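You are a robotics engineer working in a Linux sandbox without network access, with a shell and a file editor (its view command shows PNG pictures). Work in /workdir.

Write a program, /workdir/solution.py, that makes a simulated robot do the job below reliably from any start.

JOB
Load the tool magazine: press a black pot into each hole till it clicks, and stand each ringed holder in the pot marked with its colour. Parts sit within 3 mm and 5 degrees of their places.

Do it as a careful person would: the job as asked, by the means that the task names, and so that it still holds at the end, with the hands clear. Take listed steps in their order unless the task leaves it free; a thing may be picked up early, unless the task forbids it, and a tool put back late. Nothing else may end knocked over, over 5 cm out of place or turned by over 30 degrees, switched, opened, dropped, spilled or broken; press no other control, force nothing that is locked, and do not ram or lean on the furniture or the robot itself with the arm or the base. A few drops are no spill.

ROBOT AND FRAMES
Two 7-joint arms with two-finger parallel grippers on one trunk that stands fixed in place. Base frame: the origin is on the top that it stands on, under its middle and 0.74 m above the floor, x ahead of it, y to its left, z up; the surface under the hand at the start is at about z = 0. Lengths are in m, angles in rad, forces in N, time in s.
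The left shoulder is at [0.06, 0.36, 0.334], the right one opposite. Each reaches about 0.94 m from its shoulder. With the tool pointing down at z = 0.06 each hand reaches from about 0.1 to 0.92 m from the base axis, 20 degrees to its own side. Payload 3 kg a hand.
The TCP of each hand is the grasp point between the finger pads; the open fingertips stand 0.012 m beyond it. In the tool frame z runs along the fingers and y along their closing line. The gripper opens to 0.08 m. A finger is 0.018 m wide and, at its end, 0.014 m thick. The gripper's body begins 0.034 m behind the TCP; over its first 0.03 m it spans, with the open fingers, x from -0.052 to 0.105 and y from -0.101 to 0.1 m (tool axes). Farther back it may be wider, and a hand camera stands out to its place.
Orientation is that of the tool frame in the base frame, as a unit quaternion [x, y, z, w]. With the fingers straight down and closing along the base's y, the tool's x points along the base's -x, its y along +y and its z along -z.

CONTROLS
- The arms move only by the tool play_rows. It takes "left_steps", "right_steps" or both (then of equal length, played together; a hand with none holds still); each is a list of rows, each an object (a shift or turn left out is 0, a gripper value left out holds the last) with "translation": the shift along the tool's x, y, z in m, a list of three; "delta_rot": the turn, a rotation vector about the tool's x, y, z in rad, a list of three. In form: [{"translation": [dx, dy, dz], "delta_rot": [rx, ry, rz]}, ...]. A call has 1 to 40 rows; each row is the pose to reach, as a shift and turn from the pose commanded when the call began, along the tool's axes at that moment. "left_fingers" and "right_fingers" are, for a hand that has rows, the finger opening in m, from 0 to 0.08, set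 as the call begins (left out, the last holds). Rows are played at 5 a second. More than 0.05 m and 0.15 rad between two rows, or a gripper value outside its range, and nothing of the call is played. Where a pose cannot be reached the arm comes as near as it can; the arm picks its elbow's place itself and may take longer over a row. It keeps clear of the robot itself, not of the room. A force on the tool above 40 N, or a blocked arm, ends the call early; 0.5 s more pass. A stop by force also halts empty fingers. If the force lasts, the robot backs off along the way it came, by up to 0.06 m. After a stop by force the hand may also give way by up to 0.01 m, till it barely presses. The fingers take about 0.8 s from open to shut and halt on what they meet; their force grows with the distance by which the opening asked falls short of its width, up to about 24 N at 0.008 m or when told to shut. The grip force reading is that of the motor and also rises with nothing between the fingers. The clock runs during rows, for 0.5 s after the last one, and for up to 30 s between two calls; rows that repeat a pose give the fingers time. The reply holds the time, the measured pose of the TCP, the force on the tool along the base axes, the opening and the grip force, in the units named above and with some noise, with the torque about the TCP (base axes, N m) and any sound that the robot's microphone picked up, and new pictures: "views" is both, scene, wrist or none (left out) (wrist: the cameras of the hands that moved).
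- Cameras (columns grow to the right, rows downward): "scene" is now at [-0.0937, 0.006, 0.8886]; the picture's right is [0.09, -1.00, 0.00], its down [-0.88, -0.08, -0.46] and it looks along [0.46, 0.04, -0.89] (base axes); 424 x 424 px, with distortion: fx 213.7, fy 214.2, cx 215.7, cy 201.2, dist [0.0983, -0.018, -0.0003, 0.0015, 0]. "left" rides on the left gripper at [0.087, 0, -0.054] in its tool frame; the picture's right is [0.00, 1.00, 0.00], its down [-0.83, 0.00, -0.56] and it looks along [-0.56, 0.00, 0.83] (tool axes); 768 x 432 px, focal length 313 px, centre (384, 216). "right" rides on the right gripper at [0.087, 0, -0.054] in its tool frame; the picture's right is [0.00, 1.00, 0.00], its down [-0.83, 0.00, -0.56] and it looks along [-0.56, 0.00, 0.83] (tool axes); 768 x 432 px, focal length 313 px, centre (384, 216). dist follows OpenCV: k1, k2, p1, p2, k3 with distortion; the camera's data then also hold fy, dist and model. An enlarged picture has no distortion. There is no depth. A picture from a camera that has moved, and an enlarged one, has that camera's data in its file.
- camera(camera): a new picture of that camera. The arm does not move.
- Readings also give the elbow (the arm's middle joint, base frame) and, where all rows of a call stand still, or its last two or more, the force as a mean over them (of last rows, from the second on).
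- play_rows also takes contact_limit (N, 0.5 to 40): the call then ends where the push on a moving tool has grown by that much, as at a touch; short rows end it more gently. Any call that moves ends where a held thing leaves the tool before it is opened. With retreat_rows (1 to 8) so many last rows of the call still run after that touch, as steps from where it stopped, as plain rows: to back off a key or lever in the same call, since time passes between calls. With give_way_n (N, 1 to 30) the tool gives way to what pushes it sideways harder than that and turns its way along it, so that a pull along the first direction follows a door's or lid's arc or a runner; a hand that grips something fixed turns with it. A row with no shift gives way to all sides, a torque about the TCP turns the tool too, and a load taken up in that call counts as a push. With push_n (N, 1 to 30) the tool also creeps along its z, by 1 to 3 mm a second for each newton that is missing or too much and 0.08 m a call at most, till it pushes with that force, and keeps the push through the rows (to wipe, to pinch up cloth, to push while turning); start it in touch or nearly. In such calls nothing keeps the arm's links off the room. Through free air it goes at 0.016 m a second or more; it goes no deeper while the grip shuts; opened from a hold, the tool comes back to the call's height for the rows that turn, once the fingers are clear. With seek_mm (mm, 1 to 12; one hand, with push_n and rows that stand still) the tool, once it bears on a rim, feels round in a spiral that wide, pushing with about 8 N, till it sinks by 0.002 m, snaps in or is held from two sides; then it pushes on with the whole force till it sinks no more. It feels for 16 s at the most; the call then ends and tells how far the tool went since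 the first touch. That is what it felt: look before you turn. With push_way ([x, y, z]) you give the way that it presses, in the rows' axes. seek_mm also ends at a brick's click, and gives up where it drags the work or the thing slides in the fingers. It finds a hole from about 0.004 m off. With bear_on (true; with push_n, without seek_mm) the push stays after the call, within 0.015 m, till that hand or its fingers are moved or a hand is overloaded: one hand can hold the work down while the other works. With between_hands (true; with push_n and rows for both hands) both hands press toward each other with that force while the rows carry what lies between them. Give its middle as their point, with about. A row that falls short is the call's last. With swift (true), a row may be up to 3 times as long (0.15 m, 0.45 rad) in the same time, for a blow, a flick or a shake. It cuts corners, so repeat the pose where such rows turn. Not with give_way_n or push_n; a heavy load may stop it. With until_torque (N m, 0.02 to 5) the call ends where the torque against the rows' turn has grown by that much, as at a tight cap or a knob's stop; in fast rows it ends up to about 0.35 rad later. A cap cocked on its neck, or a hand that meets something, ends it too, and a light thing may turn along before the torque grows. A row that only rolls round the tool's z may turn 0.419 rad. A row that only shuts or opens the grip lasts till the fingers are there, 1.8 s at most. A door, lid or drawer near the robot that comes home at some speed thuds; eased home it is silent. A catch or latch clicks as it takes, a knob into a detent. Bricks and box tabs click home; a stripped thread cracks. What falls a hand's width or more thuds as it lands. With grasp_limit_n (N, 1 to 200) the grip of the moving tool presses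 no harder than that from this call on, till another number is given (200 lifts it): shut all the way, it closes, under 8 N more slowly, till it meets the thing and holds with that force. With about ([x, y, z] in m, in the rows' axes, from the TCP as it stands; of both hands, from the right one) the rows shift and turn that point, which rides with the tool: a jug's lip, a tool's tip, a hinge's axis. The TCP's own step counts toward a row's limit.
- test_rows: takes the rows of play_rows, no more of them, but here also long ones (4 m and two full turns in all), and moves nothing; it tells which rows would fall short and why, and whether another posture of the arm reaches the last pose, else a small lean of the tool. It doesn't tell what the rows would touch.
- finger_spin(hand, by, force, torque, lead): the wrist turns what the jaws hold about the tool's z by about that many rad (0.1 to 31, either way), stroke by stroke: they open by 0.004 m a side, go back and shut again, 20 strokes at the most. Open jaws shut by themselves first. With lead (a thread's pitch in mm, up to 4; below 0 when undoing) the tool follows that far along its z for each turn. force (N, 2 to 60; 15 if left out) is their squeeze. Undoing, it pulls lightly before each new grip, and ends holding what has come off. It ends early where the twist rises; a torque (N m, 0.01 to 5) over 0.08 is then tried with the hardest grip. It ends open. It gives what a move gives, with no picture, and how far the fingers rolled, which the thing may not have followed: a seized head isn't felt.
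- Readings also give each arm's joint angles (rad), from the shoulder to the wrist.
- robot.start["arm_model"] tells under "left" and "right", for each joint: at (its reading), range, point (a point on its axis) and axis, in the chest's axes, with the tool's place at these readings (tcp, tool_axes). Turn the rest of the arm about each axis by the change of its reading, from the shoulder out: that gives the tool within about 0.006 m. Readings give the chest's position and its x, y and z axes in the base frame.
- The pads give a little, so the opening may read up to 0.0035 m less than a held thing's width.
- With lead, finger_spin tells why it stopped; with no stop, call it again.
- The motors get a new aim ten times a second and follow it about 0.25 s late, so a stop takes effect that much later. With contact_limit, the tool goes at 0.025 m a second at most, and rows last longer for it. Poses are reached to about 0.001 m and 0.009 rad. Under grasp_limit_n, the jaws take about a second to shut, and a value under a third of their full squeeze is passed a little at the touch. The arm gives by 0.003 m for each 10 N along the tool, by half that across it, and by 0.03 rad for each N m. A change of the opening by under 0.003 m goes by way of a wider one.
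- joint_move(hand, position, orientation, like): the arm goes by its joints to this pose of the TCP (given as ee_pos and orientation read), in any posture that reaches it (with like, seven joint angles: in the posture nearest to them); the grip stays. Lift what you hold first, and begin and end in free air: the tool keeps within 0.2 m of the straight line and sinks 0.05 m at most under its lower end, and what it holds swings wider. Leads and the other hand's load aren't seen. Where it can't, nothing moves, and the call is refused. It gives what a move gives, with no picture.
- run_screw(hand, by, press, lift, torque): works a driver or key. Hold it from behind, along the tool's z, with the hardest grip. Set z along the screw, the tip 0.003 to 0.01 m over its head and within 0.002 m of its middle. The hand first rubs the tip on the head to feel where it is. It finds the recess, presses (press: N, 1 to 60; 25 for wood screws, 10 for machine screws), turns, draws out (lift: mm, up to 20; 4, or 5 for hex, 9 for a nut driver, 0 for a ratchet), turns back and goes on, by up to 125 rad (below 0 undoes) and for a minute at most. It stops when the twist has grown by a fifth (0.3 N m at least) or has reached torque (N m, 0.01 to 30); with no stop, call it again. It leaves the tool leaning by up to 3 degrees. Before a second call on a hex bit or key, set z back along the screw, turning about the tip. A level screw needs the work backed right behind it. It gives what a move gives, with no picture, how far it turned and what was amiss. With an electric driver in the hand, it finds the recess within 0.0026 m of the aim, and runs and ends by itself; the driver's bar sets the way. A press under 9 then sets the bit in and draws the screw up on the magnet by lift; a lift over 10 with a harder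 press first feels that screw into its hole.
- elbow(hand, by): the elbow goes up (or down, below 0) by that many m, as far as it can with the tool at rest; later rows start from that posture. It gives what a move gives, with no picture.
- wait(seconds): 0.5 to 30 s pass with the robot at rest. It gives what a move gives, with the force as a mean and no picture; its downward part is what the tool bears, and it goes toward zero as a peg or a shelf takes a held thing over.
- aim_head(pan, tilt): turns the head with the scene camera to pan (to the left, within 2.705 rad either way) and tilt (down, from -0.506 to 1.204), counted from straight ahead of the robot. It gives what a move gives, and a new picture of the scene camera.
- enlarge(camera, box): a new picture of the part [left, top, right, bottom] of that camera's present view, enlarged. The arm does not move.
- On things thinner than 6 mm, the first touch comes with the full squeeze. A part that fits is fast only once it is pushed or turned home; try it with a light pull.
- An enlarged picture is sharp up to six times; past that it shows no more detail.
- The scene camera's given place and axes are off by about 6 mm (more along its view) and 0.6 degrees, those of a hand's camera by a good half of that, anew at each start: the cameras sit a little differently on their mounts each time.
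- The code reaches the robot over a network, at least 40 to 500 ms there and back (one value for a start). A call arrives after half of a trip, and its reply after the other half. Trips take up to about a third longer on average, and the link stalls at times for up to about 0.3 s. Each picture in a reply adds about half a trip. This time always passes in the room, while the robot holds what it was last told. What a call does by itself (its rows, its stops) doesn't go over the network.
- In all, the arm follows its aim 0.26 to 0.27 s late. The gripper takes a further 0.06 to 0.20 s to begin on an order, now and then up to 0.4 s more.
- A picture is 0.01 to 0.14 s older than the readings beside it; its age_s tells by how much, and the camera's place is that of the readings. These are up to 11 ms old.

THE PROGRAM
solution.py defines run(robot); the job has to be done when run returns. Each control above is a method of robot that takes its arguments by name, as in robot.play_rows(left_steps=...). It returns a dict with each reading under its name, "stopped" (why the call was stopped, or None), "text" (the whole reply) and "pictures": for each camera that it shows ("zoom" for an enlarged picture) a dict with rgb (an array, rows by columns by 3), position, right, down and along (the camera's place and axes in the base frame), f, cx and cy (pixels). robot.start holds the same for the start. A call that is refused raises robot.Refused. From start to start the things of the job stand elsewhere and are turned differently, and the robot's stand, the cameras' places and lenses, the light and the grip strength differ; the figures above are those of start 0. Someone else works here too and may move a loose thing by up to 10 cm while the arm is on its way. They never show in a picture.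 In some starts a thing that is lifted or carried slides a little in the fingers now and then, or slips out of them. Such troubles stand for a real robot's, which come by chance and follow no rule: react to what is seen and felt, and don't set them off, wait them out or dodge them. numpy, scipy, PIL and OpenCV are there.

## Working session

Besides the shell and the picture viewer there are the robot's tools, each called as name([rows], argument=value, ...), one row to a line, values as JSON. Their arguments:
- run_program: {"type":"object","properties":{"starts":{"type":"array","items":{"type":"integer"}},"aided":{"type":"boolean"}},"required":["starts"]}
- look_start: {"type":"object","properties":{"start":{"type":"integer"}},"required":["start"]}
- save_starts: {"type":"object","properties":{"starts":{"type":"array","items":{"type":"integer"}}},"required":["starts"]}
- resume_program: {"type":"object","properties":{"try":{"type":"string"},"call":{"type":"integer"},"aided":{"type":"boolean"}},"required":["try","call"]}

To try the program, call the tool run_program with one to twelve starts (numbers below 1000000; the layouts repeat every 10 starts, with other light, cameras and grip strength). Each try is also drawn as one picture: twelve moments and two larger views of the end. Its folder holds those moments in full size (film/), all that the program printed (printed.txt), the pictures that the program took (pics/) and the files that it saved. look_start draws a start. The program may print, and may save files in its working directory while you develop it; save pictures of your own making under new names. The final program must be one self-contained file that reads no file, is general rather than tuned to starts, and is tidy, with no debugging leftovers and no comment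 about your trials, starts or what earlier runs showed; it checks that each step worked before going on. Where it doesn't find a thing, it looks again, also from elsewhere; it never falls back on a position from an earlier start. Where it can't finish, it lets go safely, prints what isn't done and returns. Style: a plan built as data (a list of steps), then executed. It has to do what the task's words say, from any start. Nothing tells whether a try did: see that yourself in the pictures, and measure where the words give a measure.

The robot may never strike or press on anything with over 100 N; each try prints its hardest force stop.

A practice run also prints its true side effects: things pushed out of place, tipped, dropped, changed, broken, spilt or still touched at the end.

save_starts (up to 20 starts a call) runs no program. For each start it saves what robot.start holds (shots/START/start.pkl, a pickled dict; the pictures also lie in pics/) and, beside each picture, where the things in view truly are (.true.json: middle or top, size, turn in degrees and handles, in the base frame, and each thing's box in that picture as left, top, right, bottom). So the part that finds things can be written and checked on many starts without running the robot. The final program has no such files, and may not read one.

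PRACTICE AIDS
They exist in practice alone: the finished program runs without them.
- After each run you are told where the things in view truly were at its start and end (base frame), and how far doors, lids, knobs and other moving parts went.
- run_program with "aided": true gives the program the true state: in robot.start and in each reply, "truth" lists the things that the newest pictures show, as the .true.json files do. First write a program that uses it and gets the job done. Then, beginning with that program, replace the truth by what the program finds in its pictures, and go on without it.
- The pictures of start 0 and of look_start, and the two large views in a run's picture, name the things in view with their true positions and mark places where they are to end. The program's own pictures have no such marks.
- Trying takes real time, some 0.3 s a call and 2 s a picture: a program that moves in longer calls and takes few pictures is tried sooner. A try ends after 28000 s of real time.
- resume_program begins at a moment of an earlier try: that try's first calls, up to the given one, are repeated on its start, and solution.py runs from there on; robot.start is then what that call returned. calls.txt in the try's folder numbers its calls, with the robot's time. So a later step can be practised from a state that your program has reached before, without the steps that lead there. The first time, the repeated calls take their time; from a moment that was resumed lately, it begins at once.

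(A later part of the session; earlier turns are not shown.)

View /workdir/v/a.png

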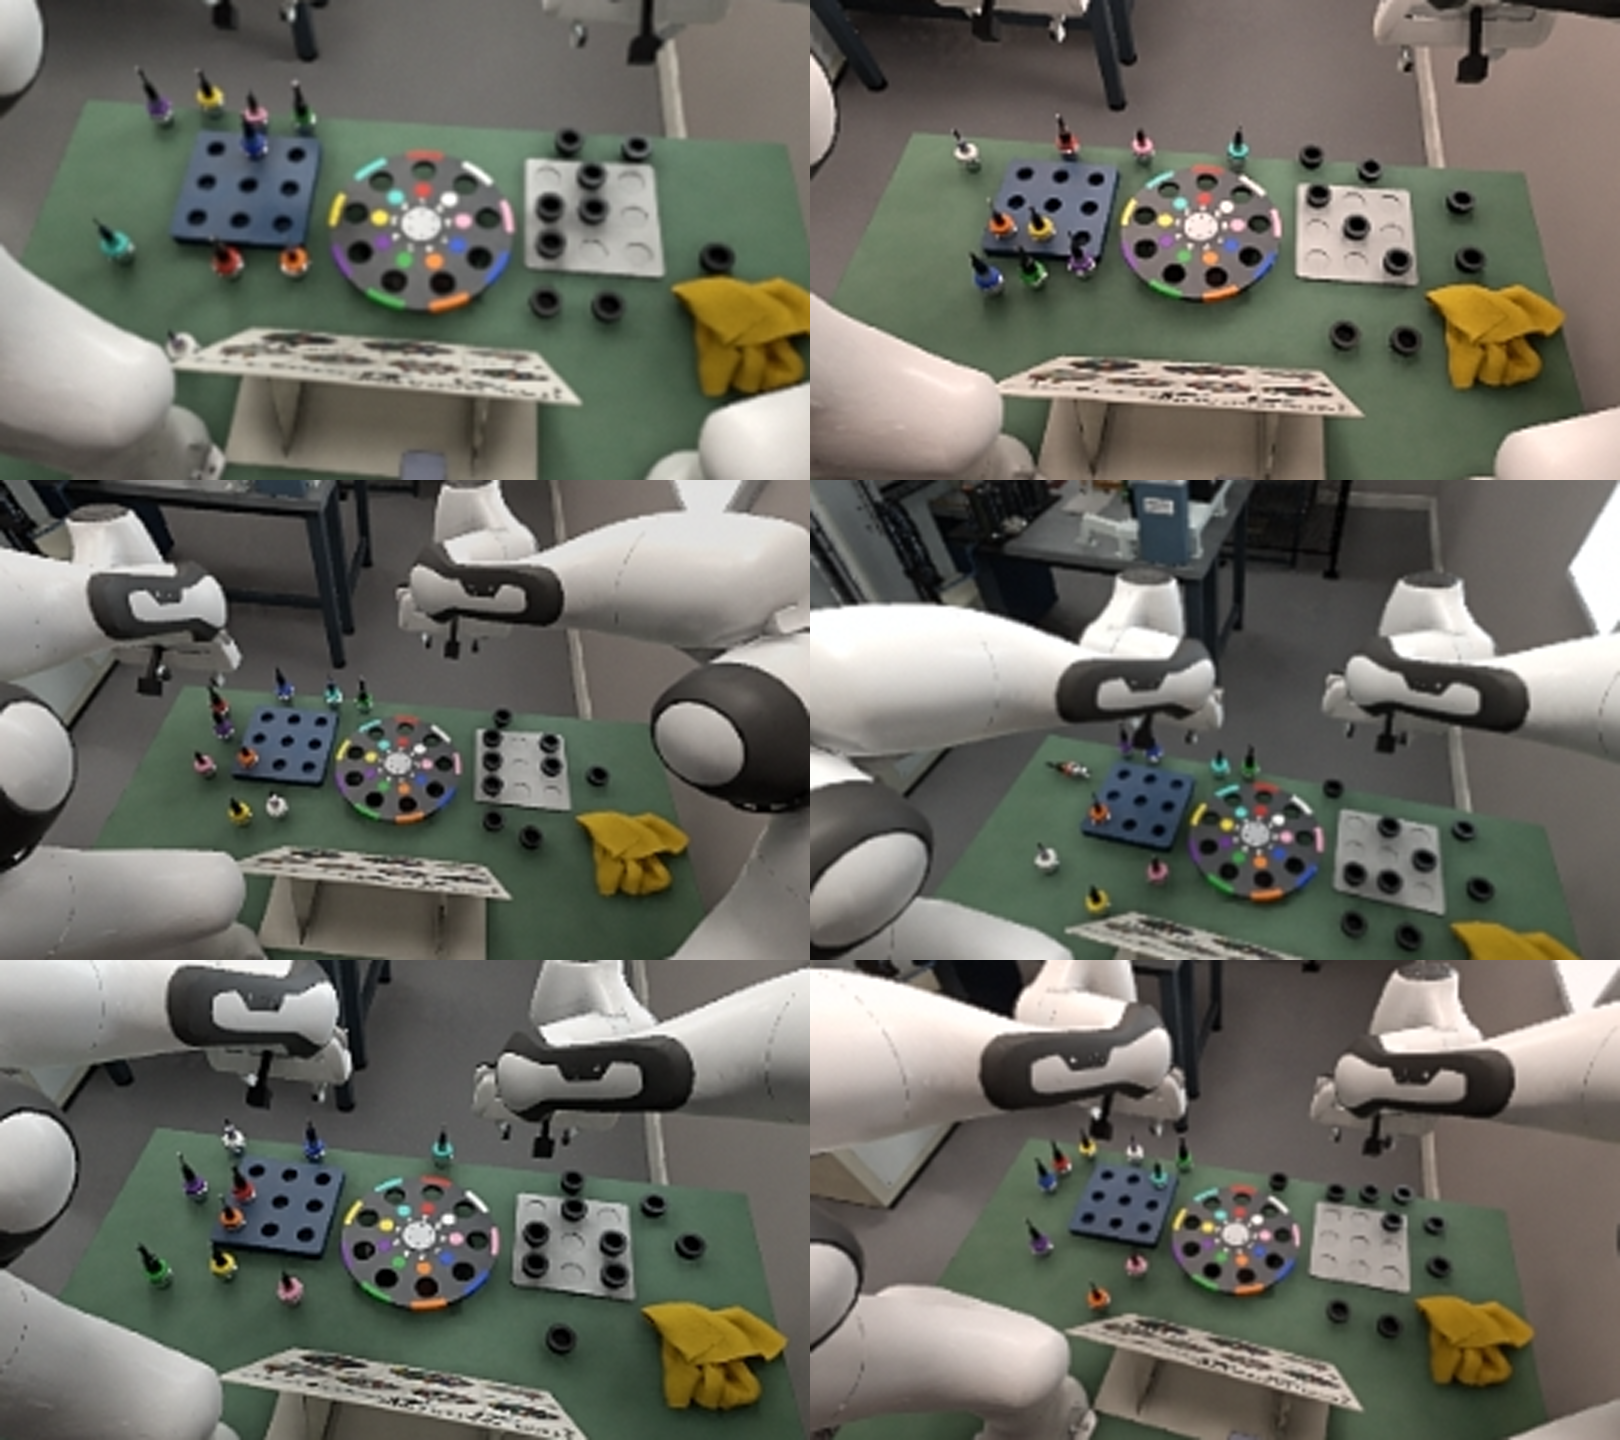

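View /workdir/v/b.png

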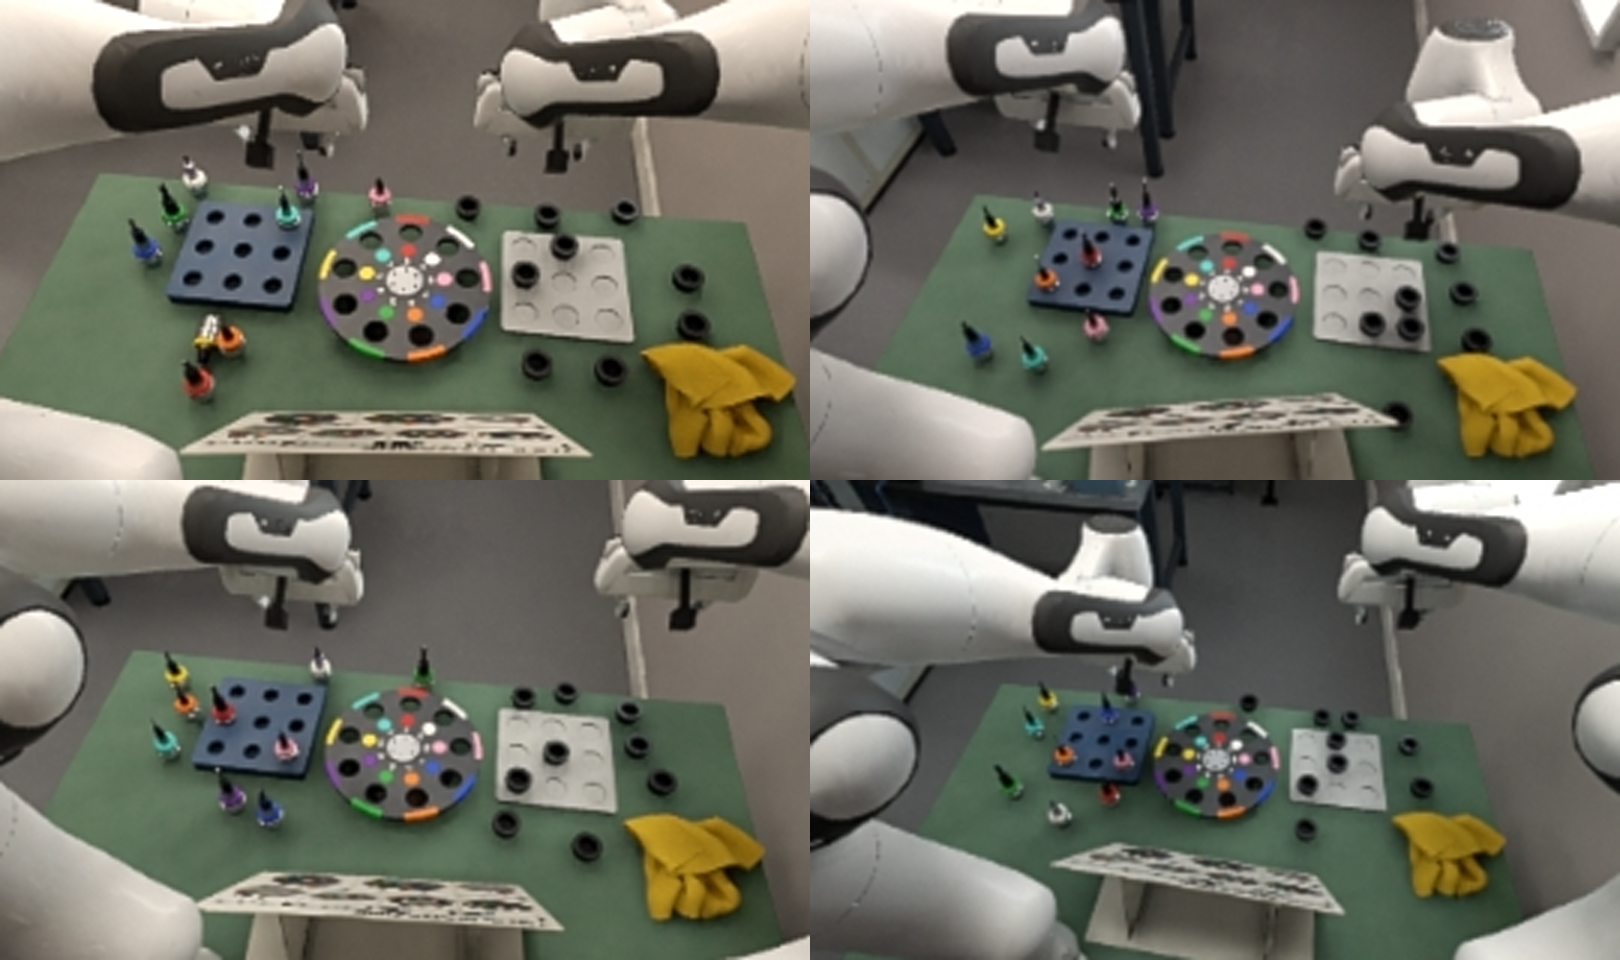

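```bash
cd /workdir; python3 -c "
import pickle, json, numpy as np
for s in range(10,20):
    d=pickle.load(open(f'shots/{s}/start.pkl','rb'))
    print('---',s,d['head pan, tilt'],d['pictures']['scene']['position'],d['left_ee_pos'],d['right_ee_pos'],d['chest position'], d['pictures']['scene']['f'],d['pictures']['left']['f'],d['pictures']['right']['f'])
    t=json.load(open(f'shots/{s}/pics/000_scene.true.json'))['things']
    t0=json.load(open(f'shots/{s-10}/pics/000_scene.true.json'))['things']
    print(max(np.abs(np.array(a['centre'])-b['centre']).max() for a,b in zip(t,t0)), len(t),len(t0))
"
cat > lib0.py <<'EOF'
import numpy as np, cv2, pickle, json, time, os
from scipy.spatial.transform import Rotation as Rot
DOWN=np.array([[-1,0,0],[0,1,0],[0,0,-1.]])
def Rz(a): return Rot.from_rotvec([0,0,a]).as_matrix()
def Ry(a): return Rot.from_rotvec([0,a,0]).as_matrix()
def Rx(a): return Rot.from_rotvec([a,0,0]).as_matrix()
def ori(yaw=0,pitch=0):
    # pitch>0: fingers point forward (away from camera side)
    return Rz(yaw)@Ry(-pitch)@DOWN
class B:
    def __init__(s,robot):
        s.r=robot; s.last=robot.start; s.n=0
    def pose(s,h):
        return np.array(s.last[h+'_ee_pos']),Rot.from_quat(s.last[h+'_orientation']).as_matrix()
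    def rows(s,h,p,R,step=0.04,rs=0.13,hold=0):
        p0,R0=s.pose(h)
        d=R0.T@(np.array(p)-p0); rv=Rot.from_matrix(R0.T@R).as_rotvec()
        n=int(max(1,np.ceil(np.linalg.norm(d)/step),np.ceil(np.linalg.norm(rv)/rs)))
        rows=[dict(translation=list(map(float,d*k/n)),delta_rot=list(map(float,rv*k/n))) for k in range(1,n+1)]
        return rows+[rows[-1]]*hold
    def go(s,h,p,R=None,f=None,step=0.04,hold=0,**kw):
        if R is None: R=s.pose(h)[1]
        kw[h+'_steps']=s.rows(h,p,R,step,hold=hold)
        if f is not None: kw[h+'_fingers']=f
        s.last=s.r.play_rows(**kw)
        p1,R1=s.pose(h)
        print('go',h,np.round(p,4),'t',s.last['time'],'err',np.round((p1-p)*1000,1),np.round(Rot.from_matrix(R1@R.T).as_rotvec(),4),'F',s.last[h+'_force'],'op',s.last[h+'_opening'],s.last[h+'_finger_force'],s.last['stopped'],s.last.get('sound'))
        return s.last
    def save(s,name,pic):
        from PIL import Image
        Image.fromarray(pic['rgb']).save(name+'.png')
        d={k:v for k,v in pic.items() if k!='rgb'}
        d['read']={k:v for k,v in s.last.items() if k not in('pictures',)}
        pickle.dump(d,open(name+'.pkl','wb'))
    def shot(s,cam,name):
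        r=s.r.camera(camera=cam); s.save(name,r['pictures'][cam]); return r
    def zoom(s,cam,box,name):
        r=s.r.enlarge(camera=cam,box=[int(b) for b in box]); s.save(name,r['pictures']['zoom']); return r
def proj(pic,P):
    d=np.array(P)-pic['position']
    x,y,z=d@pic['right'],d@pic['down'],d@pic['along']
    return np.stack([pic['cx']+pic['f']*x/z,pic['cy']+pic['f']*y/z],-1)
EOF
cat > e1.py <<'EOF'
def run(robot):
    b=B(robot)
    print(os.getcwd(), os.listdir('.'))
    print(robot.start['truth'])
    r=b.zoom('scene',[185,150,256,221],'s_mag'); print(r['text']); print(r.keys()); print({k:(v if k!='rgb' else v.shape) for k,v in r['pictures']['zoom'].items()})
    b.zoom('scene',[120,120,195,195],'s_hold')
    b.zoom('scene',[100,110,340,300],'s_all')
    r=b.go('left',[0.45,0.35,0.35],ori(0,-0.597)); print(r['text']); print(r.keys())
    r=b.shot('left','l_top'); print(r['text']); print(r.keys())
    b.go('right',[0.45,-0.15,0.35],ori(0,-0.597))
    b.shot('right','r_top')
    b.go('right',[0.55,-0.15,0.25],ori(np.pi*0.85,0.5))
    b.shot('right','r_board')
    b.go('right',[0.55,-0.25,0.3],ori(0,0))
    b.go('right',[0.60,-0.42,0.08],ori(np.pi/2,0.3))
    r=b.shot('right','r_pot')
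    c=proj(r['pictures']['right'],[0.628,-0.317,0.013])
    r=b.zoom('right',[c[0]-64,c[1]-64,c[0]+64,c[1]+64],'r_potz');print({k:(v if k!='rgb' else v.shape) for k,v in r['pictures']['zoom'].items()})
    b.go('right',[0.55,-0.3,0.3],ori(0,0))
    b.go('left',[0.5,0.42,0.2],ori(0,0.3))
    r=b.shot('left','l_h')
    for n,p in dict(purple=[0.629,0.496,0.064],yellow=[0.658,0.415,0.053],pink=[0.624,0.329,0.053],green=[0.634,0.25,0.058]).items():
        c=proj(r['pictures']['left'],p)
        b.zoom('left',[c[0]-90,c[1]-90,c[0]+90,c[1]+90],'l_'+n)
EOF
cat lib0.py e1.py > solution.py
```

```text
--- 10 [0.099, 0.998] [-0.0874  0.0073  0.8949] [0.5534, 0.2762, 0.2831] [0.5554, -0.1749, 0.3011] [-0.0, -0.0, 0.3339] 212.7 313.4 313.4
0.0010000000000000009 16 16
--- 11 [-0.012, 1.126] [-9.620e-02 -8.000e-04  8.863e-01] [0.4899, 0.2488, 0.3175] [0.5533, -0.1277, 0.279] [-0.0001, 0.0, 0.3339] 172.0 313.4 313.4
0.0010000000000000009 16 16
--- 12 [0.147, 0.949] [-0.0847  0.0111  0.8986] [0.4994, 0.3599, 0.2632] [0.6206, -0.1004, 0.3484] [0.0001, 0.0001, 0.3341] 166.8 313.4 313.4
0.0010000000000000009 16 16
--- 13 [0.162, 0.958] [-0.0854  0.0121  0.8979] [0.5258, 0.4175, 0.2921] [0.5288, -0.1506, 0.367] [0.0001, -0.0001, 0.3339] 156.1 313.4 313.4
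0.0 16 16
--- 14 [0.159, 0.97] [-0.0861  0.0119  0.8971] [0.5951, 0.3482, 0.3052] [0.5112, -0.0995, 0.3265] [-0.0, 0.0, 0.3338] 210.1 313.4 313.4
0.0 16 16
--- 15 [0.131, 1.07] [-0.0926  0.009   0.8899] [0.5087, 0.3191, 0.3477] [0.6406, -0.1635, 0.2683] [-0.0002, -0.0001, 0.3339] 216.4 313.4 313.4
0.0 16 16
--- 16 [0.08, 1.08] [-0.093   0.0053  0.8892] [0.4632, 0.2778, 0.3311] [0.5974, -0.2114, 0.3527] [-0.0001, 0.0, 0.334] 209.6 313.4 313.4
0.0 16 16
--- 17 [0.204, 0.937] [-0.0847  0.0156  0.8996] [0.5294, 0.2979, 0.3216] [0.5205, -0.1887, 0.312] [0.0002, 0.0, 0.3339] 150.8 313.4 313.4
0.0010000000000000009 16 16
--- 18 [0.093, 0.951] [-0.0844  0.007   0.8985] [0.5828, 0.2545, 0.3182] [0.6664, -0.1866, 0.3247] [-0.0, 0.0001, 0.3338] 174.2 313.4 313.4
0.0 16 16
--- 19 [0.147, 0.946] [-0.0845  0.0112  0.8989] [0.4881, 0.244, 0.3544] [0.626, -0.2097, 0.3325] [-0.0001, -0.0001, 0.334] 190.1 313.4 313.4
0.0 16 16
```

run_program(starts=[0], aided=true)

```text
start 0: the program ran to its end; ended at 25 s after 20 calls; force stops 0; side effects: none; picture: runs/003_start0/film.png
truly, at the start (base frame, m): tool magazine middle [0.431, 0.031, 0.025], turned 92.0 degrees; red-ringed holder middle [0.344, 0.319, 0.057], turned 37.0 degrees; teal-ringed holder middle [0.357, 0.49, 0.057], turned -139.0 degrees; yellow-ringed holder middle [0.658, 0.415, 0.053], turned 133.0 degrees; purple-ringed holder middle [0.629, 0.496, 0.064], turned 95.0 degrees; green-ringed holder middle [0.634, 0.25, 0.058], turned 92.0 degrees; orange-ringed holder middle [0.354, 0.218, 0.056], turned 102.0 degrees; blue-ringed holder middle [0.563, 0.32, 0.064], turned 90.0 degrees; pink-ringed holder middle [0.624, 0.329, 0.053], turned -95.0 degrees; white-ringed holder middle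 [0.203, 0.351, 0.05], turned 16.0 degrees; magazine pot middle [0.628, -0.317, 0.013], turned 88.0 degrees; magazine pot middle [0.563, -0.24, 0.018], turned 90.0 degrees; magazine pot middle [0.425, -0.421, 0.013], turned -29.0 degrees; magazine pot middle [0.328, -0.164, 0.013], turned 170.0 degrees; magazine pot middle [0.495, -0.24, 0.018], turned 90.0 degrees; magazine pot middle [0.495, -0.172, 0.018], turned 90.0 degrees
truly, at the end (base frame, m): tool magazine middle [0.431, 0.031, 0.025], turned 92.0 degrees; red-ringed holder middle [0.344, 0.319, 0.057], turned 37.0 degrees; teal-ringed holder middle [0.357, 0.49, 0.057], turned -139.0 degrees; yellow-ringed holder middle [0.658, 0.415, 0.053], turned 133.0 degrees; purple-ringed holder middle [0.629, 0.496, 0.064], turned 95.0 degrees; green-ringed holder middle [0.634, 0.25, 0.058], turned 92.0 degrees; orange-ringed holder middle [0.354, 0.218, 0.056], turned 102.0 degrees; blue-ringed holder middle [0.563, 0.32, 0.064], turned 90.0 degrees; pink-ringed holder middle [0.624, 0.329, 0.053], turned -95.0 degrees; white-ringed holder middle [0.203, 0.351, 0.05], turned 16.0 degrees; magazine pot middle [0.628, -0.317, 0.013], turned 88.0 degrees; magazine pot middle [0.563, -0.24, 0.018], turned 90.0 degrees; magazine pot middle [0.425, -0.421, 0.013], turned -29.0 degrees; magazine pot middle [0.328, -0.164, 0.013], turned 170.0 degrees; magazine pot middle [0.495, -0.24, 0.018], turned 90.0 degrees; magazine pot middle [0.495, -0.172, 0.018], turned 90.0 degrees
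1279.7, 'cx': 183.6, 'cy': 304.9, 'age_s': 0.043, 'rgb': (424, 424, 3)}
go left [0.45 0.35 0.35] t 2.1 err [ 0.2 -0.5 -0.1] [-0.0019 -0.0129  0.0006] F [0.3, -0.6, 0.8] op 0.0798 0.1 None None
time: 2.1
left_ee_pos: [0.4502, 0.3495, 0.3499]
left_orientation: [0.0, 0.958, -0.001, -0.288]
left_force: [0.3, -0.6, 0.8]
left_moment: [0.03, 0.01, 0.02]
left_opening: 0.0798
left_finger_force: 0.1
left_joint angles: [0.012, -0.108, 0.007, 2.112, 0.014, 1.723, 0.017]
left_elbow: [0.1067, 0.3565, 0.6555]
right_ee_pos: [0.5426, -0.1972, 0.3227]
right_orientation: [0.0, 1.0, 0.0, 0.0]
right_force: [-0.1, 0.3, -0.3]
right_moment: [0.0, -0.01, -0.01]
right_opening: 0.0798
right_finger_force: 0.1
right_joint angles: [0.225, -0.103, 0.098, 2.215, 0.012, 1.03, 0.316]
right_elbow: [0.1052, -0.3417, 0.6547]
left joints allow a turn about the tool's z of: [3.665, -1.92]
chest position: [-0.0001, -0.0001, 0.3341]
chest axes: [[1.0, 0.0, 0.0], [0.0, 1.0, 0.0], [0.0, 0.0, 1.0]]
head pan, tilt: [0.091, 1.089]
dict_keys(['stopped', 'text', 'time', 'left_ee_pos', 'left_orientation', 'left_force', 'left_moment', 'left_opening', 'left_finger_force', 'left_joint angles', 'left_elbow', 'right_ee_pos', 'right_orientation', 'right_force', 'right_moment', 'right_opening', 'right_finger_force', 'right_joint angles', 'right_elbow', "left joints allow a turn about the tool's z of", 'chest position', 'chest axes', 'head pan, tilt', 'truth', 'pictures'])
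taken
dict_keys(['stopped', 'text', 'taken', 'truth', 'pictures'])
go right [ 0.45 -0.15  0.35] t 4.0 err [0.3 0.4 0.5] [-0.0006 -0.0066 -0.0019] F [1.0, 0.4, -0.8] op 0.0798 0.1 None None
go right [ 0.55 -0.15  0.25] t 9.2 err [-1.1  0.1 -0.8] [0.0031 0.0042 0.0061] F [0.8, -0.2, 0.3] op 0.0798 0.0 None None
go right [ 0.55 -0.25  0.3 ] t 14.2 err [-0.5 -0.3  0.3] [-0.006  0.    -0.004] F [0.2, 0.3, 0.4] op 0.0798 0.1 None None
go right [ 0.6  -0.42  0.08] t 17.6 err [-0.7  0.6 -0.9] [0.0052 0.0042 0.0006] F [-0.3, -0.3, -0.1] op 0.0798 0.1 None None
{'position': array([ 0.5992, -0.5191,  0.1046]), 'right': array([-1.    , -0.002 ,  0.0031]), 'down': array([0.0012, 0.6202, 0.7845]), 'along': array([-0.0035,  0.7845, -0.6202]), 'f': 1057.8, 'cx': 532.5, 'cy': -47.2, 'age_s': 0.042, 'rgb': (432, 768, 3)}
go right [ 0.55 -0.3   0.3 ] t 21.3 err [-0.7  0.9 -0.1] [-0.002 -0.004 -0.006] F [-0.6, -0.9, 0.4] op 0.0798 0.2 None None
go left [0.5  0.42 0.2 ] t 23.3 err [1.1 0.4 0.4] [ 0.0006  0.0049 -0.004 ] F [-0.2, -0.6, 0.7] op 0.0798 0.0 None None
```

```bash
cd /workdir; ls -R runs/003_start0; head -c 1500 runs/003_start0/printed.txt; cat runs/003_start0/calls.txt | cut -c1-200
```

```text
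runs/003_start0:
calls.txt
film
film.png
l_green.pkl
l_green.png
l_h.pkl
l_h.png
l_pink.pkl
l_pink.png
l_purple.pkl
l_purple.png
l_top.pkl
l_top.png
l_yellow.pkl
l_yellow.png
pics
printed.txt
r_board.pkl
r_board.png
r_pot.pkl
r_pot.png
r_potz.pkl
r_potz.png
r_top.pkl
r_top.png
s_all.pkl
s_all.png
s_hold.pkl
s_hold.png
s_mag.pkl
s_mag.png
solution.py

runs/003_start0/film:
00_0s.png
01_0s.png
02_9s.png
03_9s.png
04_9s.png
05_14s.png
06_14s.png
07_21s.png
08_21s.png
09_21s.png
10_25s.png
11_25s.png

runs/003_start0/pics:
000_left.json
000_left.png
000_right.json
000_right.png
000_scene.json
000_scene.png
001_zoom.json
001_zoom.png
002_zoom.json
002_zoom.png
003_zoom.json
003_zoom.png
005_left.json
005_left.png
007_right.json
007_right.png
010_right.json
010_right.png
014_right.json
014_right.png
015_zoom.json
015_zoom.png
019_left.json
019_left.png
020_zoom.json
020_zoom.png
021_zoom.json
021_zoom.png
022_zoom.json
022_zoom.png
023_zoom.json
023_zoom.png
/workdir/runs/003_start0 ['.link', 'solution.py', 'printed.txt', 'pics']
[{'name': 'tool magazine', 'centre': [0.431, 0.031, 0.025], 'size': [0.284, 0.284, 0.049], 'yaw': 92.0, 'tilt': 0, 'foot_top_z': [0.0, 0.049]}, {'name': 'red-ringed holder', 'centre': [0.344, 0.319, 0.057], 'size': [0.04, 0.04, 0.114], 'yaw': 37.0, 'tilt': 0, 'foot_top_z': [0.0, 0.114]}, {'name': 'teal-ringed holder', 'centre': [0.357, 0.49, 0.057], 'size': [0.04, 0.04, 0.114], 'yaw': -139.0, 'tilt': 0, 'foot_top_z': [0.0, 0.114]}, {'name': 'yellow-ringed holder', 'centre': [0.658, 0.415, 0.053], 'size': [0.04, 0.04, 0.105], 'yaw': 133.0, 'tilt': 0, 'foot_top_z': [0.0, 0.105]}, {'name': 'purple-ringed holder', 'centre': [0.629, 0.496, 0.064], 'size': [0.04, 0.04, 0.128], 'yaw': 95.0, 'tilt': 0, 'foot_top_z': [0.0, 0.128]}, {'name': 'green-ringed holder',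 'centre': [0.634, 0.25, 0.058], 'size': [0.04, 0.04, 0.116], 'yaw': 92.0, 'tilt': 0, 'foot_top_z': [0.0, 0.116]}, {'name': 'orange-ringed holder', 'centre': [0.354, 0.218, 0.056], 'size': [0.04, 0.04, 0.112], 'yaw': 102.0, 'tilt': 0, 'foot_top_z': [0.0, 0.112]}, {'name': 'blue-ringed holder', 'centre': [0.563, 0.32, 0.064], 'size': [0.04, 0.04, 0.116], 'yaw': 90.0, 'tilt': 0, 'foot_top_z': [0.006, 0.122]}, {'name': 'pink-ringed holder', 'centre': [0.624, 0.329, 0.053], 'size': [0.04, 0.04, 0.102], 'yaw': -95.0, 'tilt': 12, 'foot_top_z': [-0.002, 0.107]}, {'name': 'white-ringed holder', 'centre': [0.203, 0.351, 0.05], 'size': [0.04, 0.04, 0.1], 'yaw': 16.1 0.1 s enlarge
2 0.2 s enlarge
3 0.4 s enlarge
4 2.1 s play_rows
5 2.2 s camera
6 4.0 s play_rows
7 4.0 s camera
8 9.2 s play_rows
9 9.3 s camera
10 14.2 s play_rows
11 17.6 s play_rows
12 17.7 s camera
13 17.9 s enlarge
14 21.3 s play_rows
15 23.3 s play_rows
16 23.4 s camera
17 23.7 s enlarge
18 24.0 s enlarge
19 24.3 s enlarge
20 24.6 s enlarge
```

View /workdir/runs/003_start0/film.png

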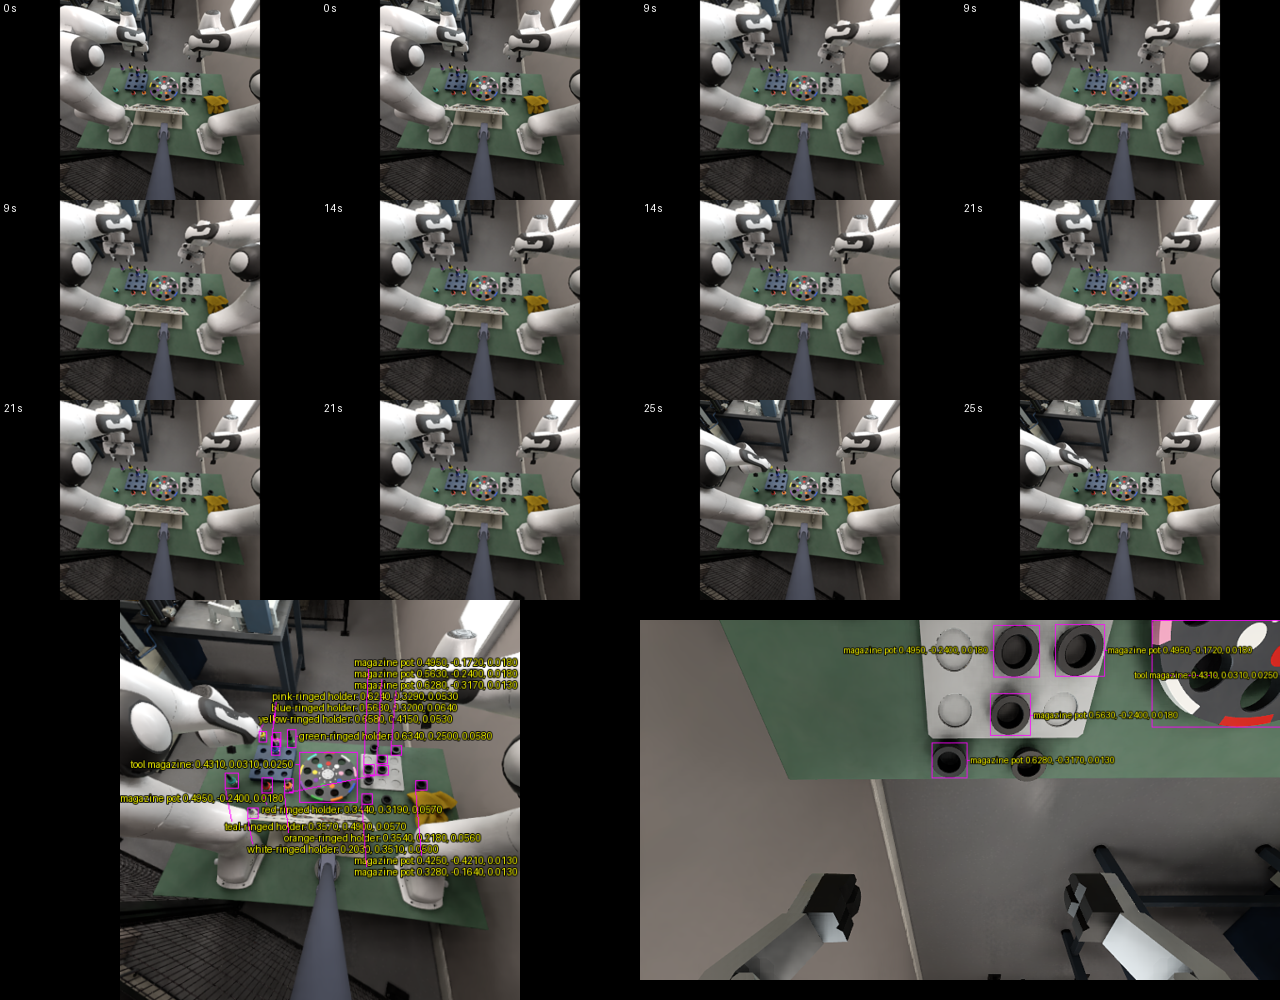

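```bash
cd /workdir; cat > mont.py <<'EOF'
import sys, numpy as np, cv2
# usage: mont.py out cols scale files...
out,cols,scale=sys.argv[1],int(sys.argv[2]),float(sys.argv[3])
ims=[]
for f in sys.argv[4:]:
    im=cv2.imread(f); im=cv2.resize(im,None,fx=scale,fy=scale,interpolation=cv2.INTER_AREA if scale<1 else cv2.INTER_CUBIC)
    cv2.putText(im,f.split('/')[-1][:-4],(3,14),0,0.5,(0,255,255),1); ims.append(im)
H=max(i.shape[0] for i in ims);W=max(i.shape[1] for i in ims)
rows=(len(ims)+cols-1)//cols
M=np.zeros((rows*H,cols*W,3),np.uint8)
for k,im in enumerate(ims):
    M[k//cols*H:k//cols*H+im.shape[0],k%cols*W:k%cols*W+im.shape[1]]=im
cv2.imwrite(out,M)
EOF
R=runs/003_start0; python3 mont.py v/a.png 2 1 $R/l_top.png $R/r_top.png $R/r_board.png $R/r_pot.png $R/r_potz.png $R/l_h.png;  python3 mont.py v/b.png 2 1 $R/l_purple.png $R/l_yellow.png $R/l_pink.png $R/l_green.png; python3 mont.py v/c.png 3 1.2 $R/s_*.png
```

```text
(no output)
```

View /workdir/v/a.png

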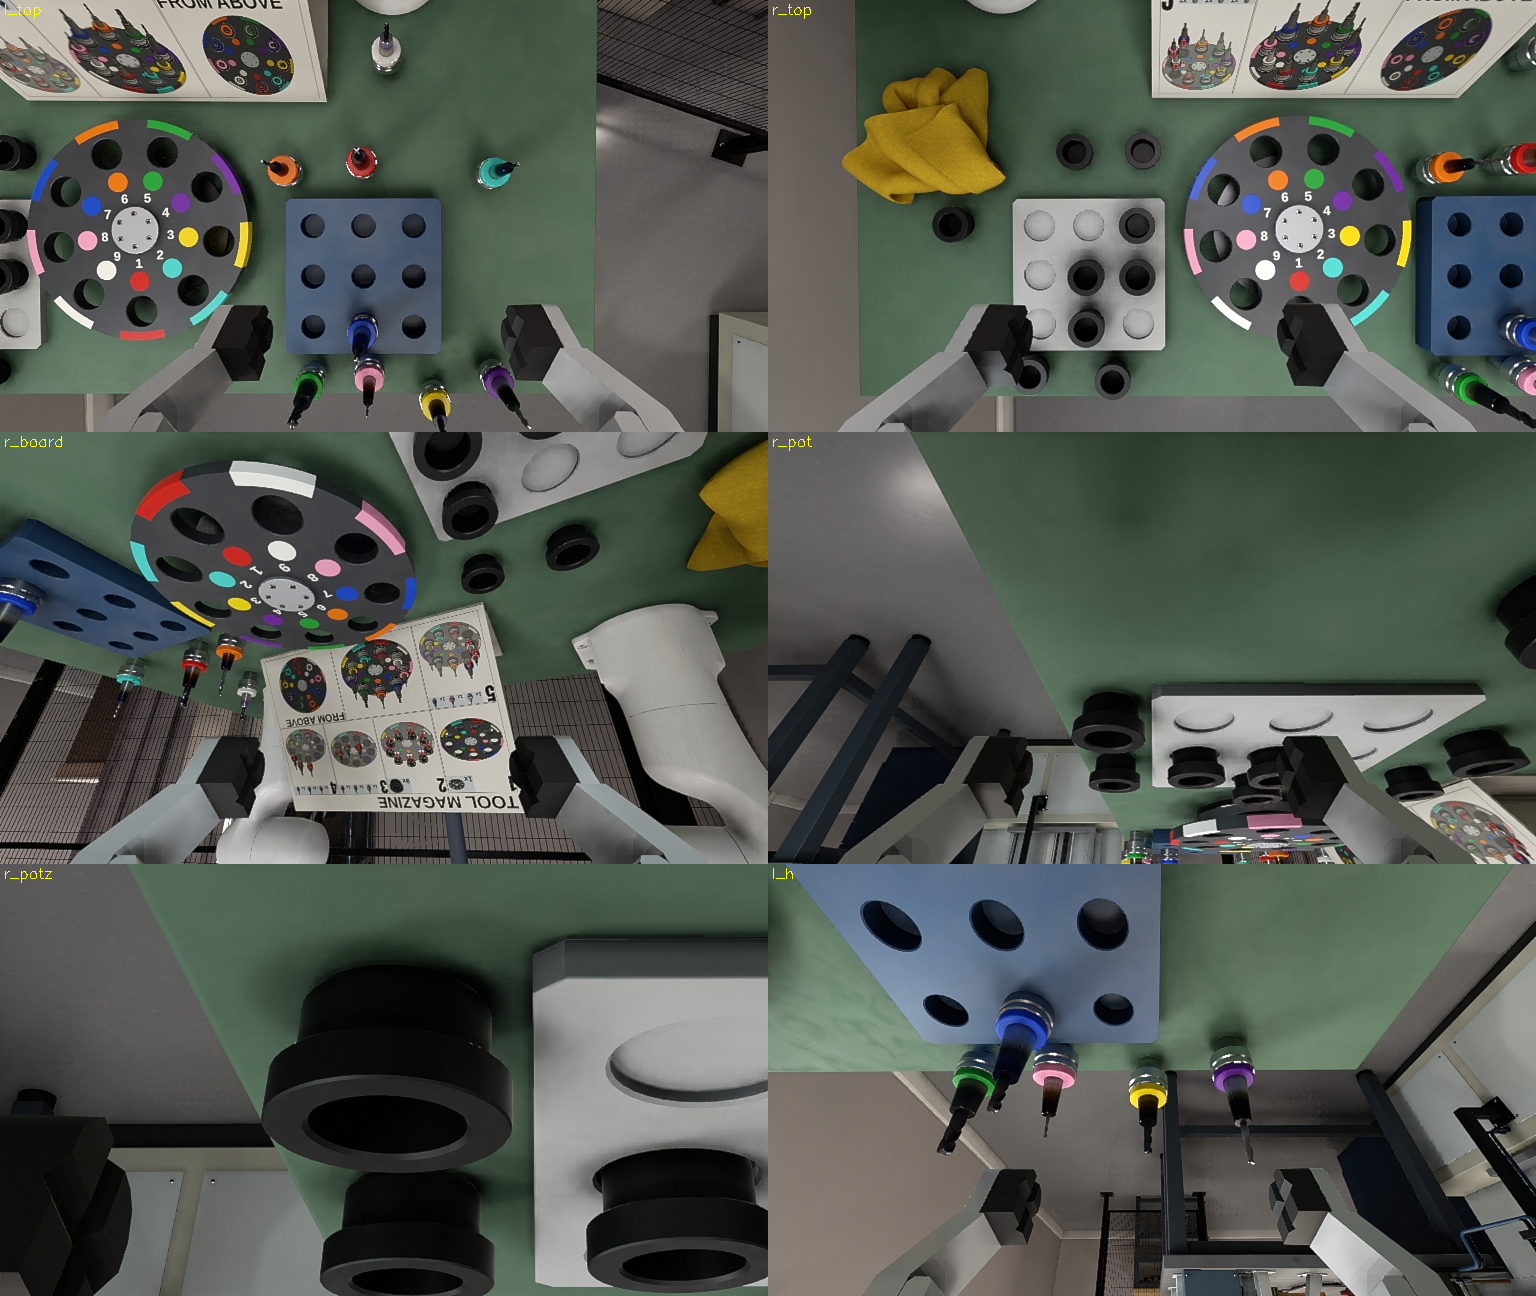

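View /workdir/v/b.png

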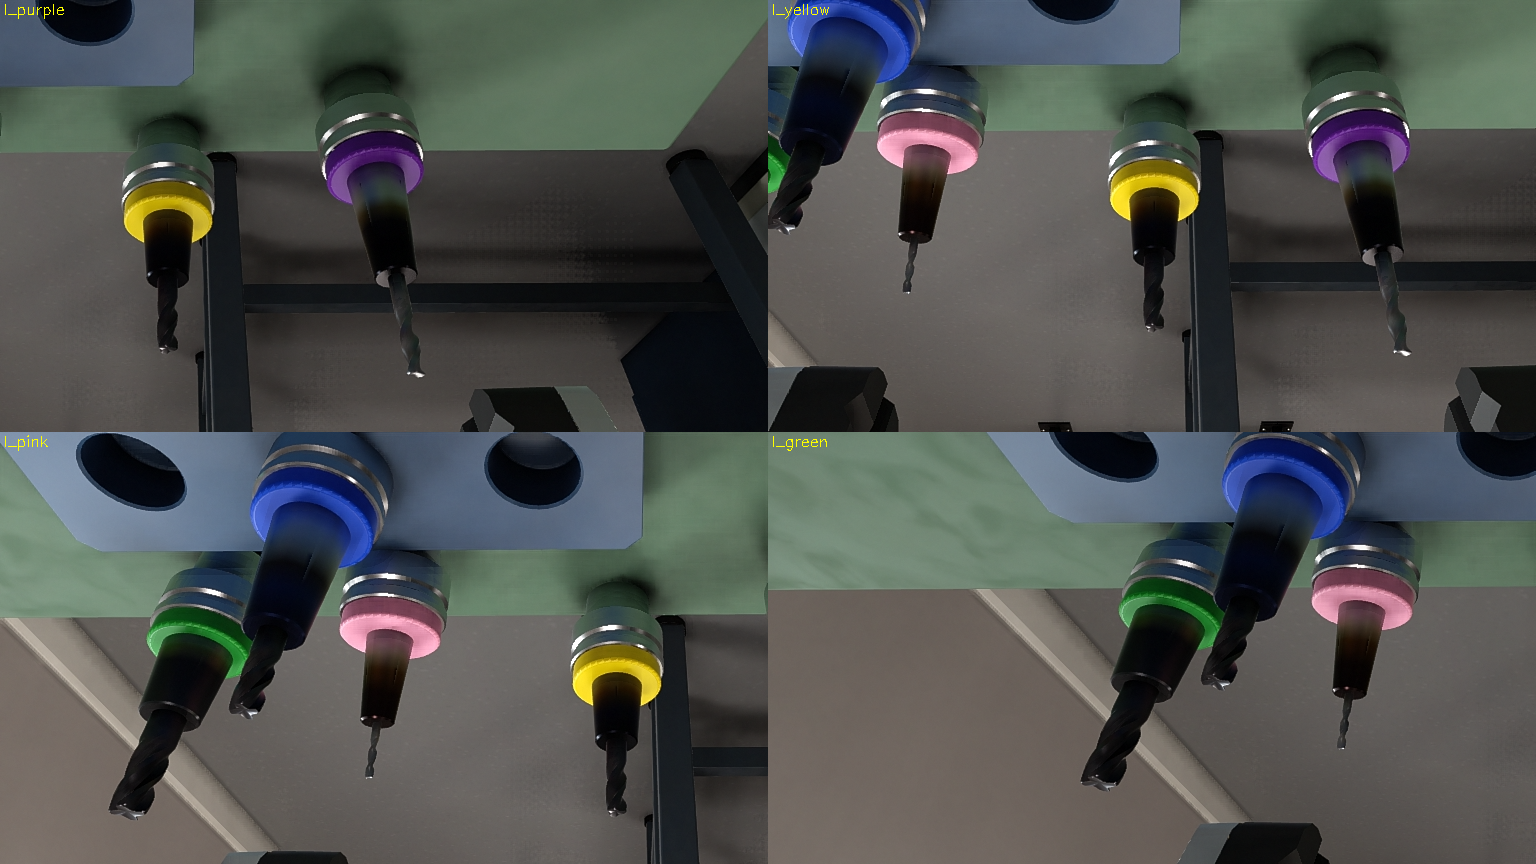

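View /workdir/v/c.png

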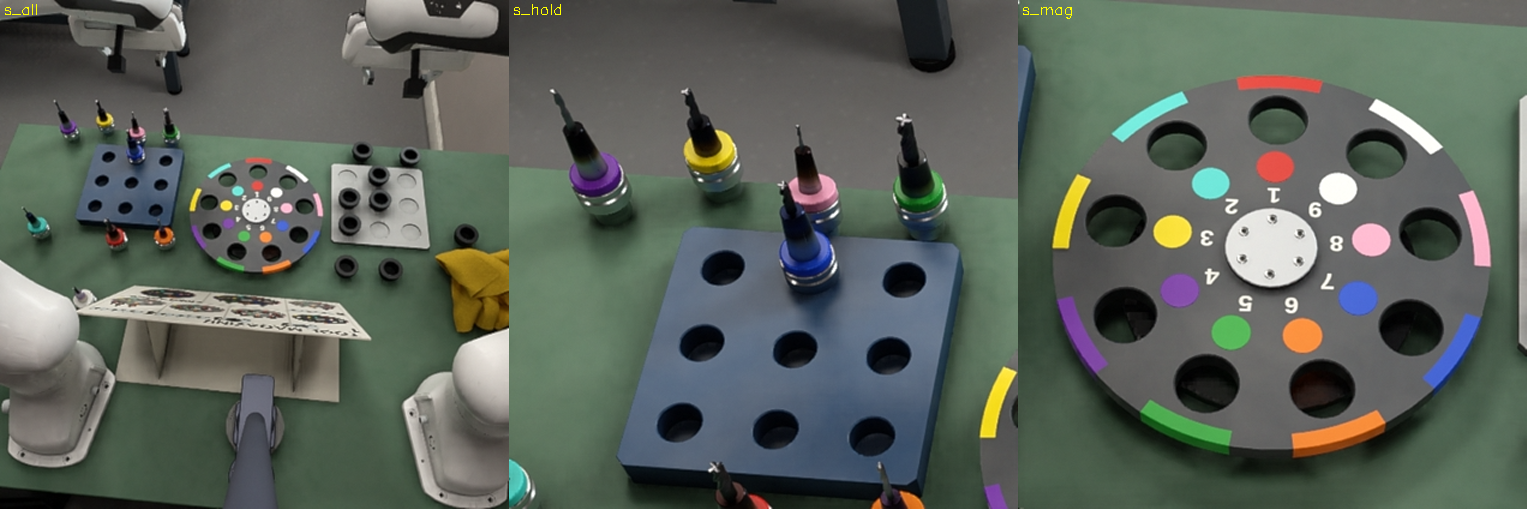

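```bash
cd /workdir; cat >> lib0.py <<'EOF'
def zoomat(b,cam,pic,P,half,name):
    c=proj(pic,P)
    return b.zoom(cam,[c[0]-half*16/9,c[1]-half,c[0]+half*16/9,c[1]+half],name)
EOF
cat > e2.py <<'EOF'
def run(robot):
    b=B(robot)
    T={t['name'].split('-')[0]:t for t in robot.start['truth']}
    b.go('right',[0.55,-0.05,0.3],ori(np.pi*0.5,0.2))
    b.go('right',[0.5,0.05,0.25],ori(np.pi,0.6))
    r=b.shot('right','board'); zoomat(b,'right',r['pictures']['right'],[0.2,0.05,0.13],120,'boardz')
    b.go('right',[0.55,-0.2,0.3],ori(np.pi*0.5,0.3))
    # the other gripper from the side
    b.go('right',[0.5,-0.1,0.3],ori(np.pi*0.5,0.974))
    for k,(yaw,f) in enumerate([(0,0.08),(-np.pi/2,0.08),(-np.pi/2,0.02)]):
        b.go('left',[0.5,0.35,0.25],ori(yaw,0),f=f,hold=3)
        r=b.shot('right',f'grip{k}'); zoomat(b,'right',r['pictures']['right'],[0.5,0.35,0.34],80,f'grip{k}z');zoomat(b,'right',r['pictures']['right'],[0.5,0.35,0.28],36,f'grip{k}zz')
    b.go('left',[0.45,0.35,0.35],ori(0,0),f=0.08)
    b.go('right',[0.5,-0.25,0.15],ori(np.pi*0.5,0.8))
    r=b.shot('right','side'); pic=r['pictures']['right']
    zoomat(b,'right',pic,[0.431,0.031,0.025],80,'magside')
    b.go('right',[0.49,0.08,0.17],ori(np.pi*0.5,0.8))
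    r=b.shot('right','side2'); pic=r['pictures']['right']
    for n in 'red teal yellow purple green orange blue pink white'.split():
        try: zoomat(b,'right',pic,T[n]['centre'],313*0.075/((np.array(T[n]['centre'])-pic['position'])@pic['along']),'h_'+n)
        except robot.Refused as e: print(n,e)
EOF
cat lib0.py e2.py > solution.py
```

```text
(no output)
```

run_program(starts=[0], aided=true)

```text
start 0: the program ran to its end; ended at 33 s after 33 calls; force stops 0; side effects: none; picture: runs/004_start0/film.png
truly, at the start (base frame, m): tool magazine middle [0.431, 0.031, 0.025], turned 92.0 degrees; red-ringed holder middle [0.344, 0.319, 0.057], turned 37.0 degrees; teal-ringed holder middle [0.357, 0.49, 0.057], turned -139.0 degrees; yellow-ringed holder middle [0.658, 0.415, 0.053], turned 133.0 degrees; purple-ringed holder middle [0.629, 0.496, 0.064], turned 95.0 degrees; green-ringed holder middle [0.634, 0.25, 0.058], turned 92.0 degrees; orange-ringed holder middle [0.354, 0.218, 0.056], turned 102.0 degrees; blue-ringed holder middle [0.563, 0.32, 0.064], turned 90.0 degrees; pink-ringed holder middle [0.624, 0.329, 0.053], turned -95.0 degrees; white-ringed holder middle [0.203, 0.351, 0.05], turned 16.0 degrees; magazine pot middle [0.628, -0.317, 0.013], turned 88.0 degrees; magazine pot middle [0.563, -0.24, 0.018], turned 90.0 degrees; magazine pot middle [0.425, -0.421, 0.013], turned -29.0 degrees; magazine pot middle [0.328, -0.164, 0.013], turned 170.0 degrees; magazine pot middle [0.495, -0.24, 0.018], turned 90.0 degrees; magazine pot middle [0.495, -0.172, 0.018], turned 90.0 degrees
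truly, at the end (base frame, m): tool magazine middle [0.431, 0.031, 0.025], turned 92.0 degrees; red-ringed holder middle [0.344, 0.319, 0.057], turned 37.0 degrees; teal-ringed holder middle [0.357, 0.49, 0.057], turned -139.0 degrees; yellow-ringed holder middle [0.658, 0.415, 0.053], turned 133.0 degrees; purple-ringed holder middle [0.629, 0.496, 0.064], turned 95.0 degrees; green-ringed holder middle [0.634, 0.25, 0.058], turned 92.0 degrees; orange-ringed holder middle [0.354, 0.218, 0.056], turned 102.0 degrees; blue-ringed holder middle [0.563, 0.32, 0.064], turned 90.0 degrees; pink-ringed holder middle [0.624, 0.329, 0.053], turned -95.0 degrees; white-ringed holder middle [0.203, 0.351, 0.05], turned 16.0 degrees; magazine pot middle [0.628, -0.317, 0.013], turned 88.0 degrees; magazine pot middle [0.563, -0.24, 0.018], turned 90.0 degrees; magazine pot middle [0.425, -0.421, 0.013], turned -29.0 degrees; magazine pot middle [0.328, -0.164, 0.013], turned 170.0 degrees; magazine pot middle [0.495, -0.24, 0.018], turned 90.0 degrees; magazine pot middle [0.495, -0.172, 0.018], turned 90.0 degrees
go right [ 0.55 -0.05  0.3 ] t 3.2 err [-0.1  0.   0.4] [0.0026 0.0038 0.0046] F [-0.4, -0.8, -0.5] op 0.0798 0.0 None None
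go right [0.5  0.05 0.25] t 6.4 err [ 0.8 -0.7 -1.1] [-0.0024 -0.0052 -0.0076] F [-0.4, -0.5, -0.4] op 0.0798 0.2 None None
go right [ 0.55 -0.2   0.3 ] t 10.1 err [0.2 0.1 0. ] [-0.0004  0.0014  0.0002] F [0.4, 0.8, 0.3] op 0.0798 0.1 None None
go right [ 0.5 -0.1  0.3] t 11.9 err [0.7 0.9 0.1] [-0.0024 -0.0038  0.0012] F [-0.1, 0.1, 0.4] op 0.0798 0.1 None None
go left [0.5  0.35 0.25] t 13.9 err [-0.2  0.7 -0.7] [0. 0. 0.] F [0.3, 0.8, 0.5] op 0.0798 0.1 None None
go left [0.5  0.35 0.25] t 18.5 err [-0.1 -0.6  0.5] [0.0014 0.0014 0.0028] F [-0.1, 0.0, 0.0] op 0.0798 0.0 None None
go left [0.5  0.35 0.25] t 20.7 err [ 1.2 -0.8  0.5] [0.0014 0.0014 0.0028] F [0.1, 0.2, 0.2] op 0.0196 0.1 None None
go left [0.45 0.35 0.35] t 24.8 err [-0.9  1.7 -0.4] [-0.008 -0.008  0.   ] F [-0.5, 0.0, -0.3] op 0.0797 0.0 None None
go right [ 0.5  -0.25  0.15] t 26.5 err [-1.  -1.1 -1. ] [0.0033 0.0002 0.0032] F [-0.1, -0.4, 0.5] op 0.0798 0.2 None None
go right [0.49 0.08 0.17] t 30.3 err [1.1 1.2 0.6] [ 0.0001  0.0056 -0.0023] F [0.2, 1.1, -0.2] op 0.0798 0.0 None None
```

```bash
cd /workdir; R=runs/004_start0; mkdir -p v/r; python3 -c "
import cv2,glob
for f in glob.glob('$R/*.png'):
    cv2.imwrite('v/r/'+f.split('/')[-1],cv2.imread(f)[::-1,::-1])
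"; R=v/r; python3 mont.py v/a.png 2 1 $R/boardz.png $R/magside.png $R/grip0z.png $R/grip1z.png $R/grip0zz.png $R/grip2zz.png;  python3 mont.py v/b.png 3 0.7 $R/h_*.png
```

```text
(no output)
```

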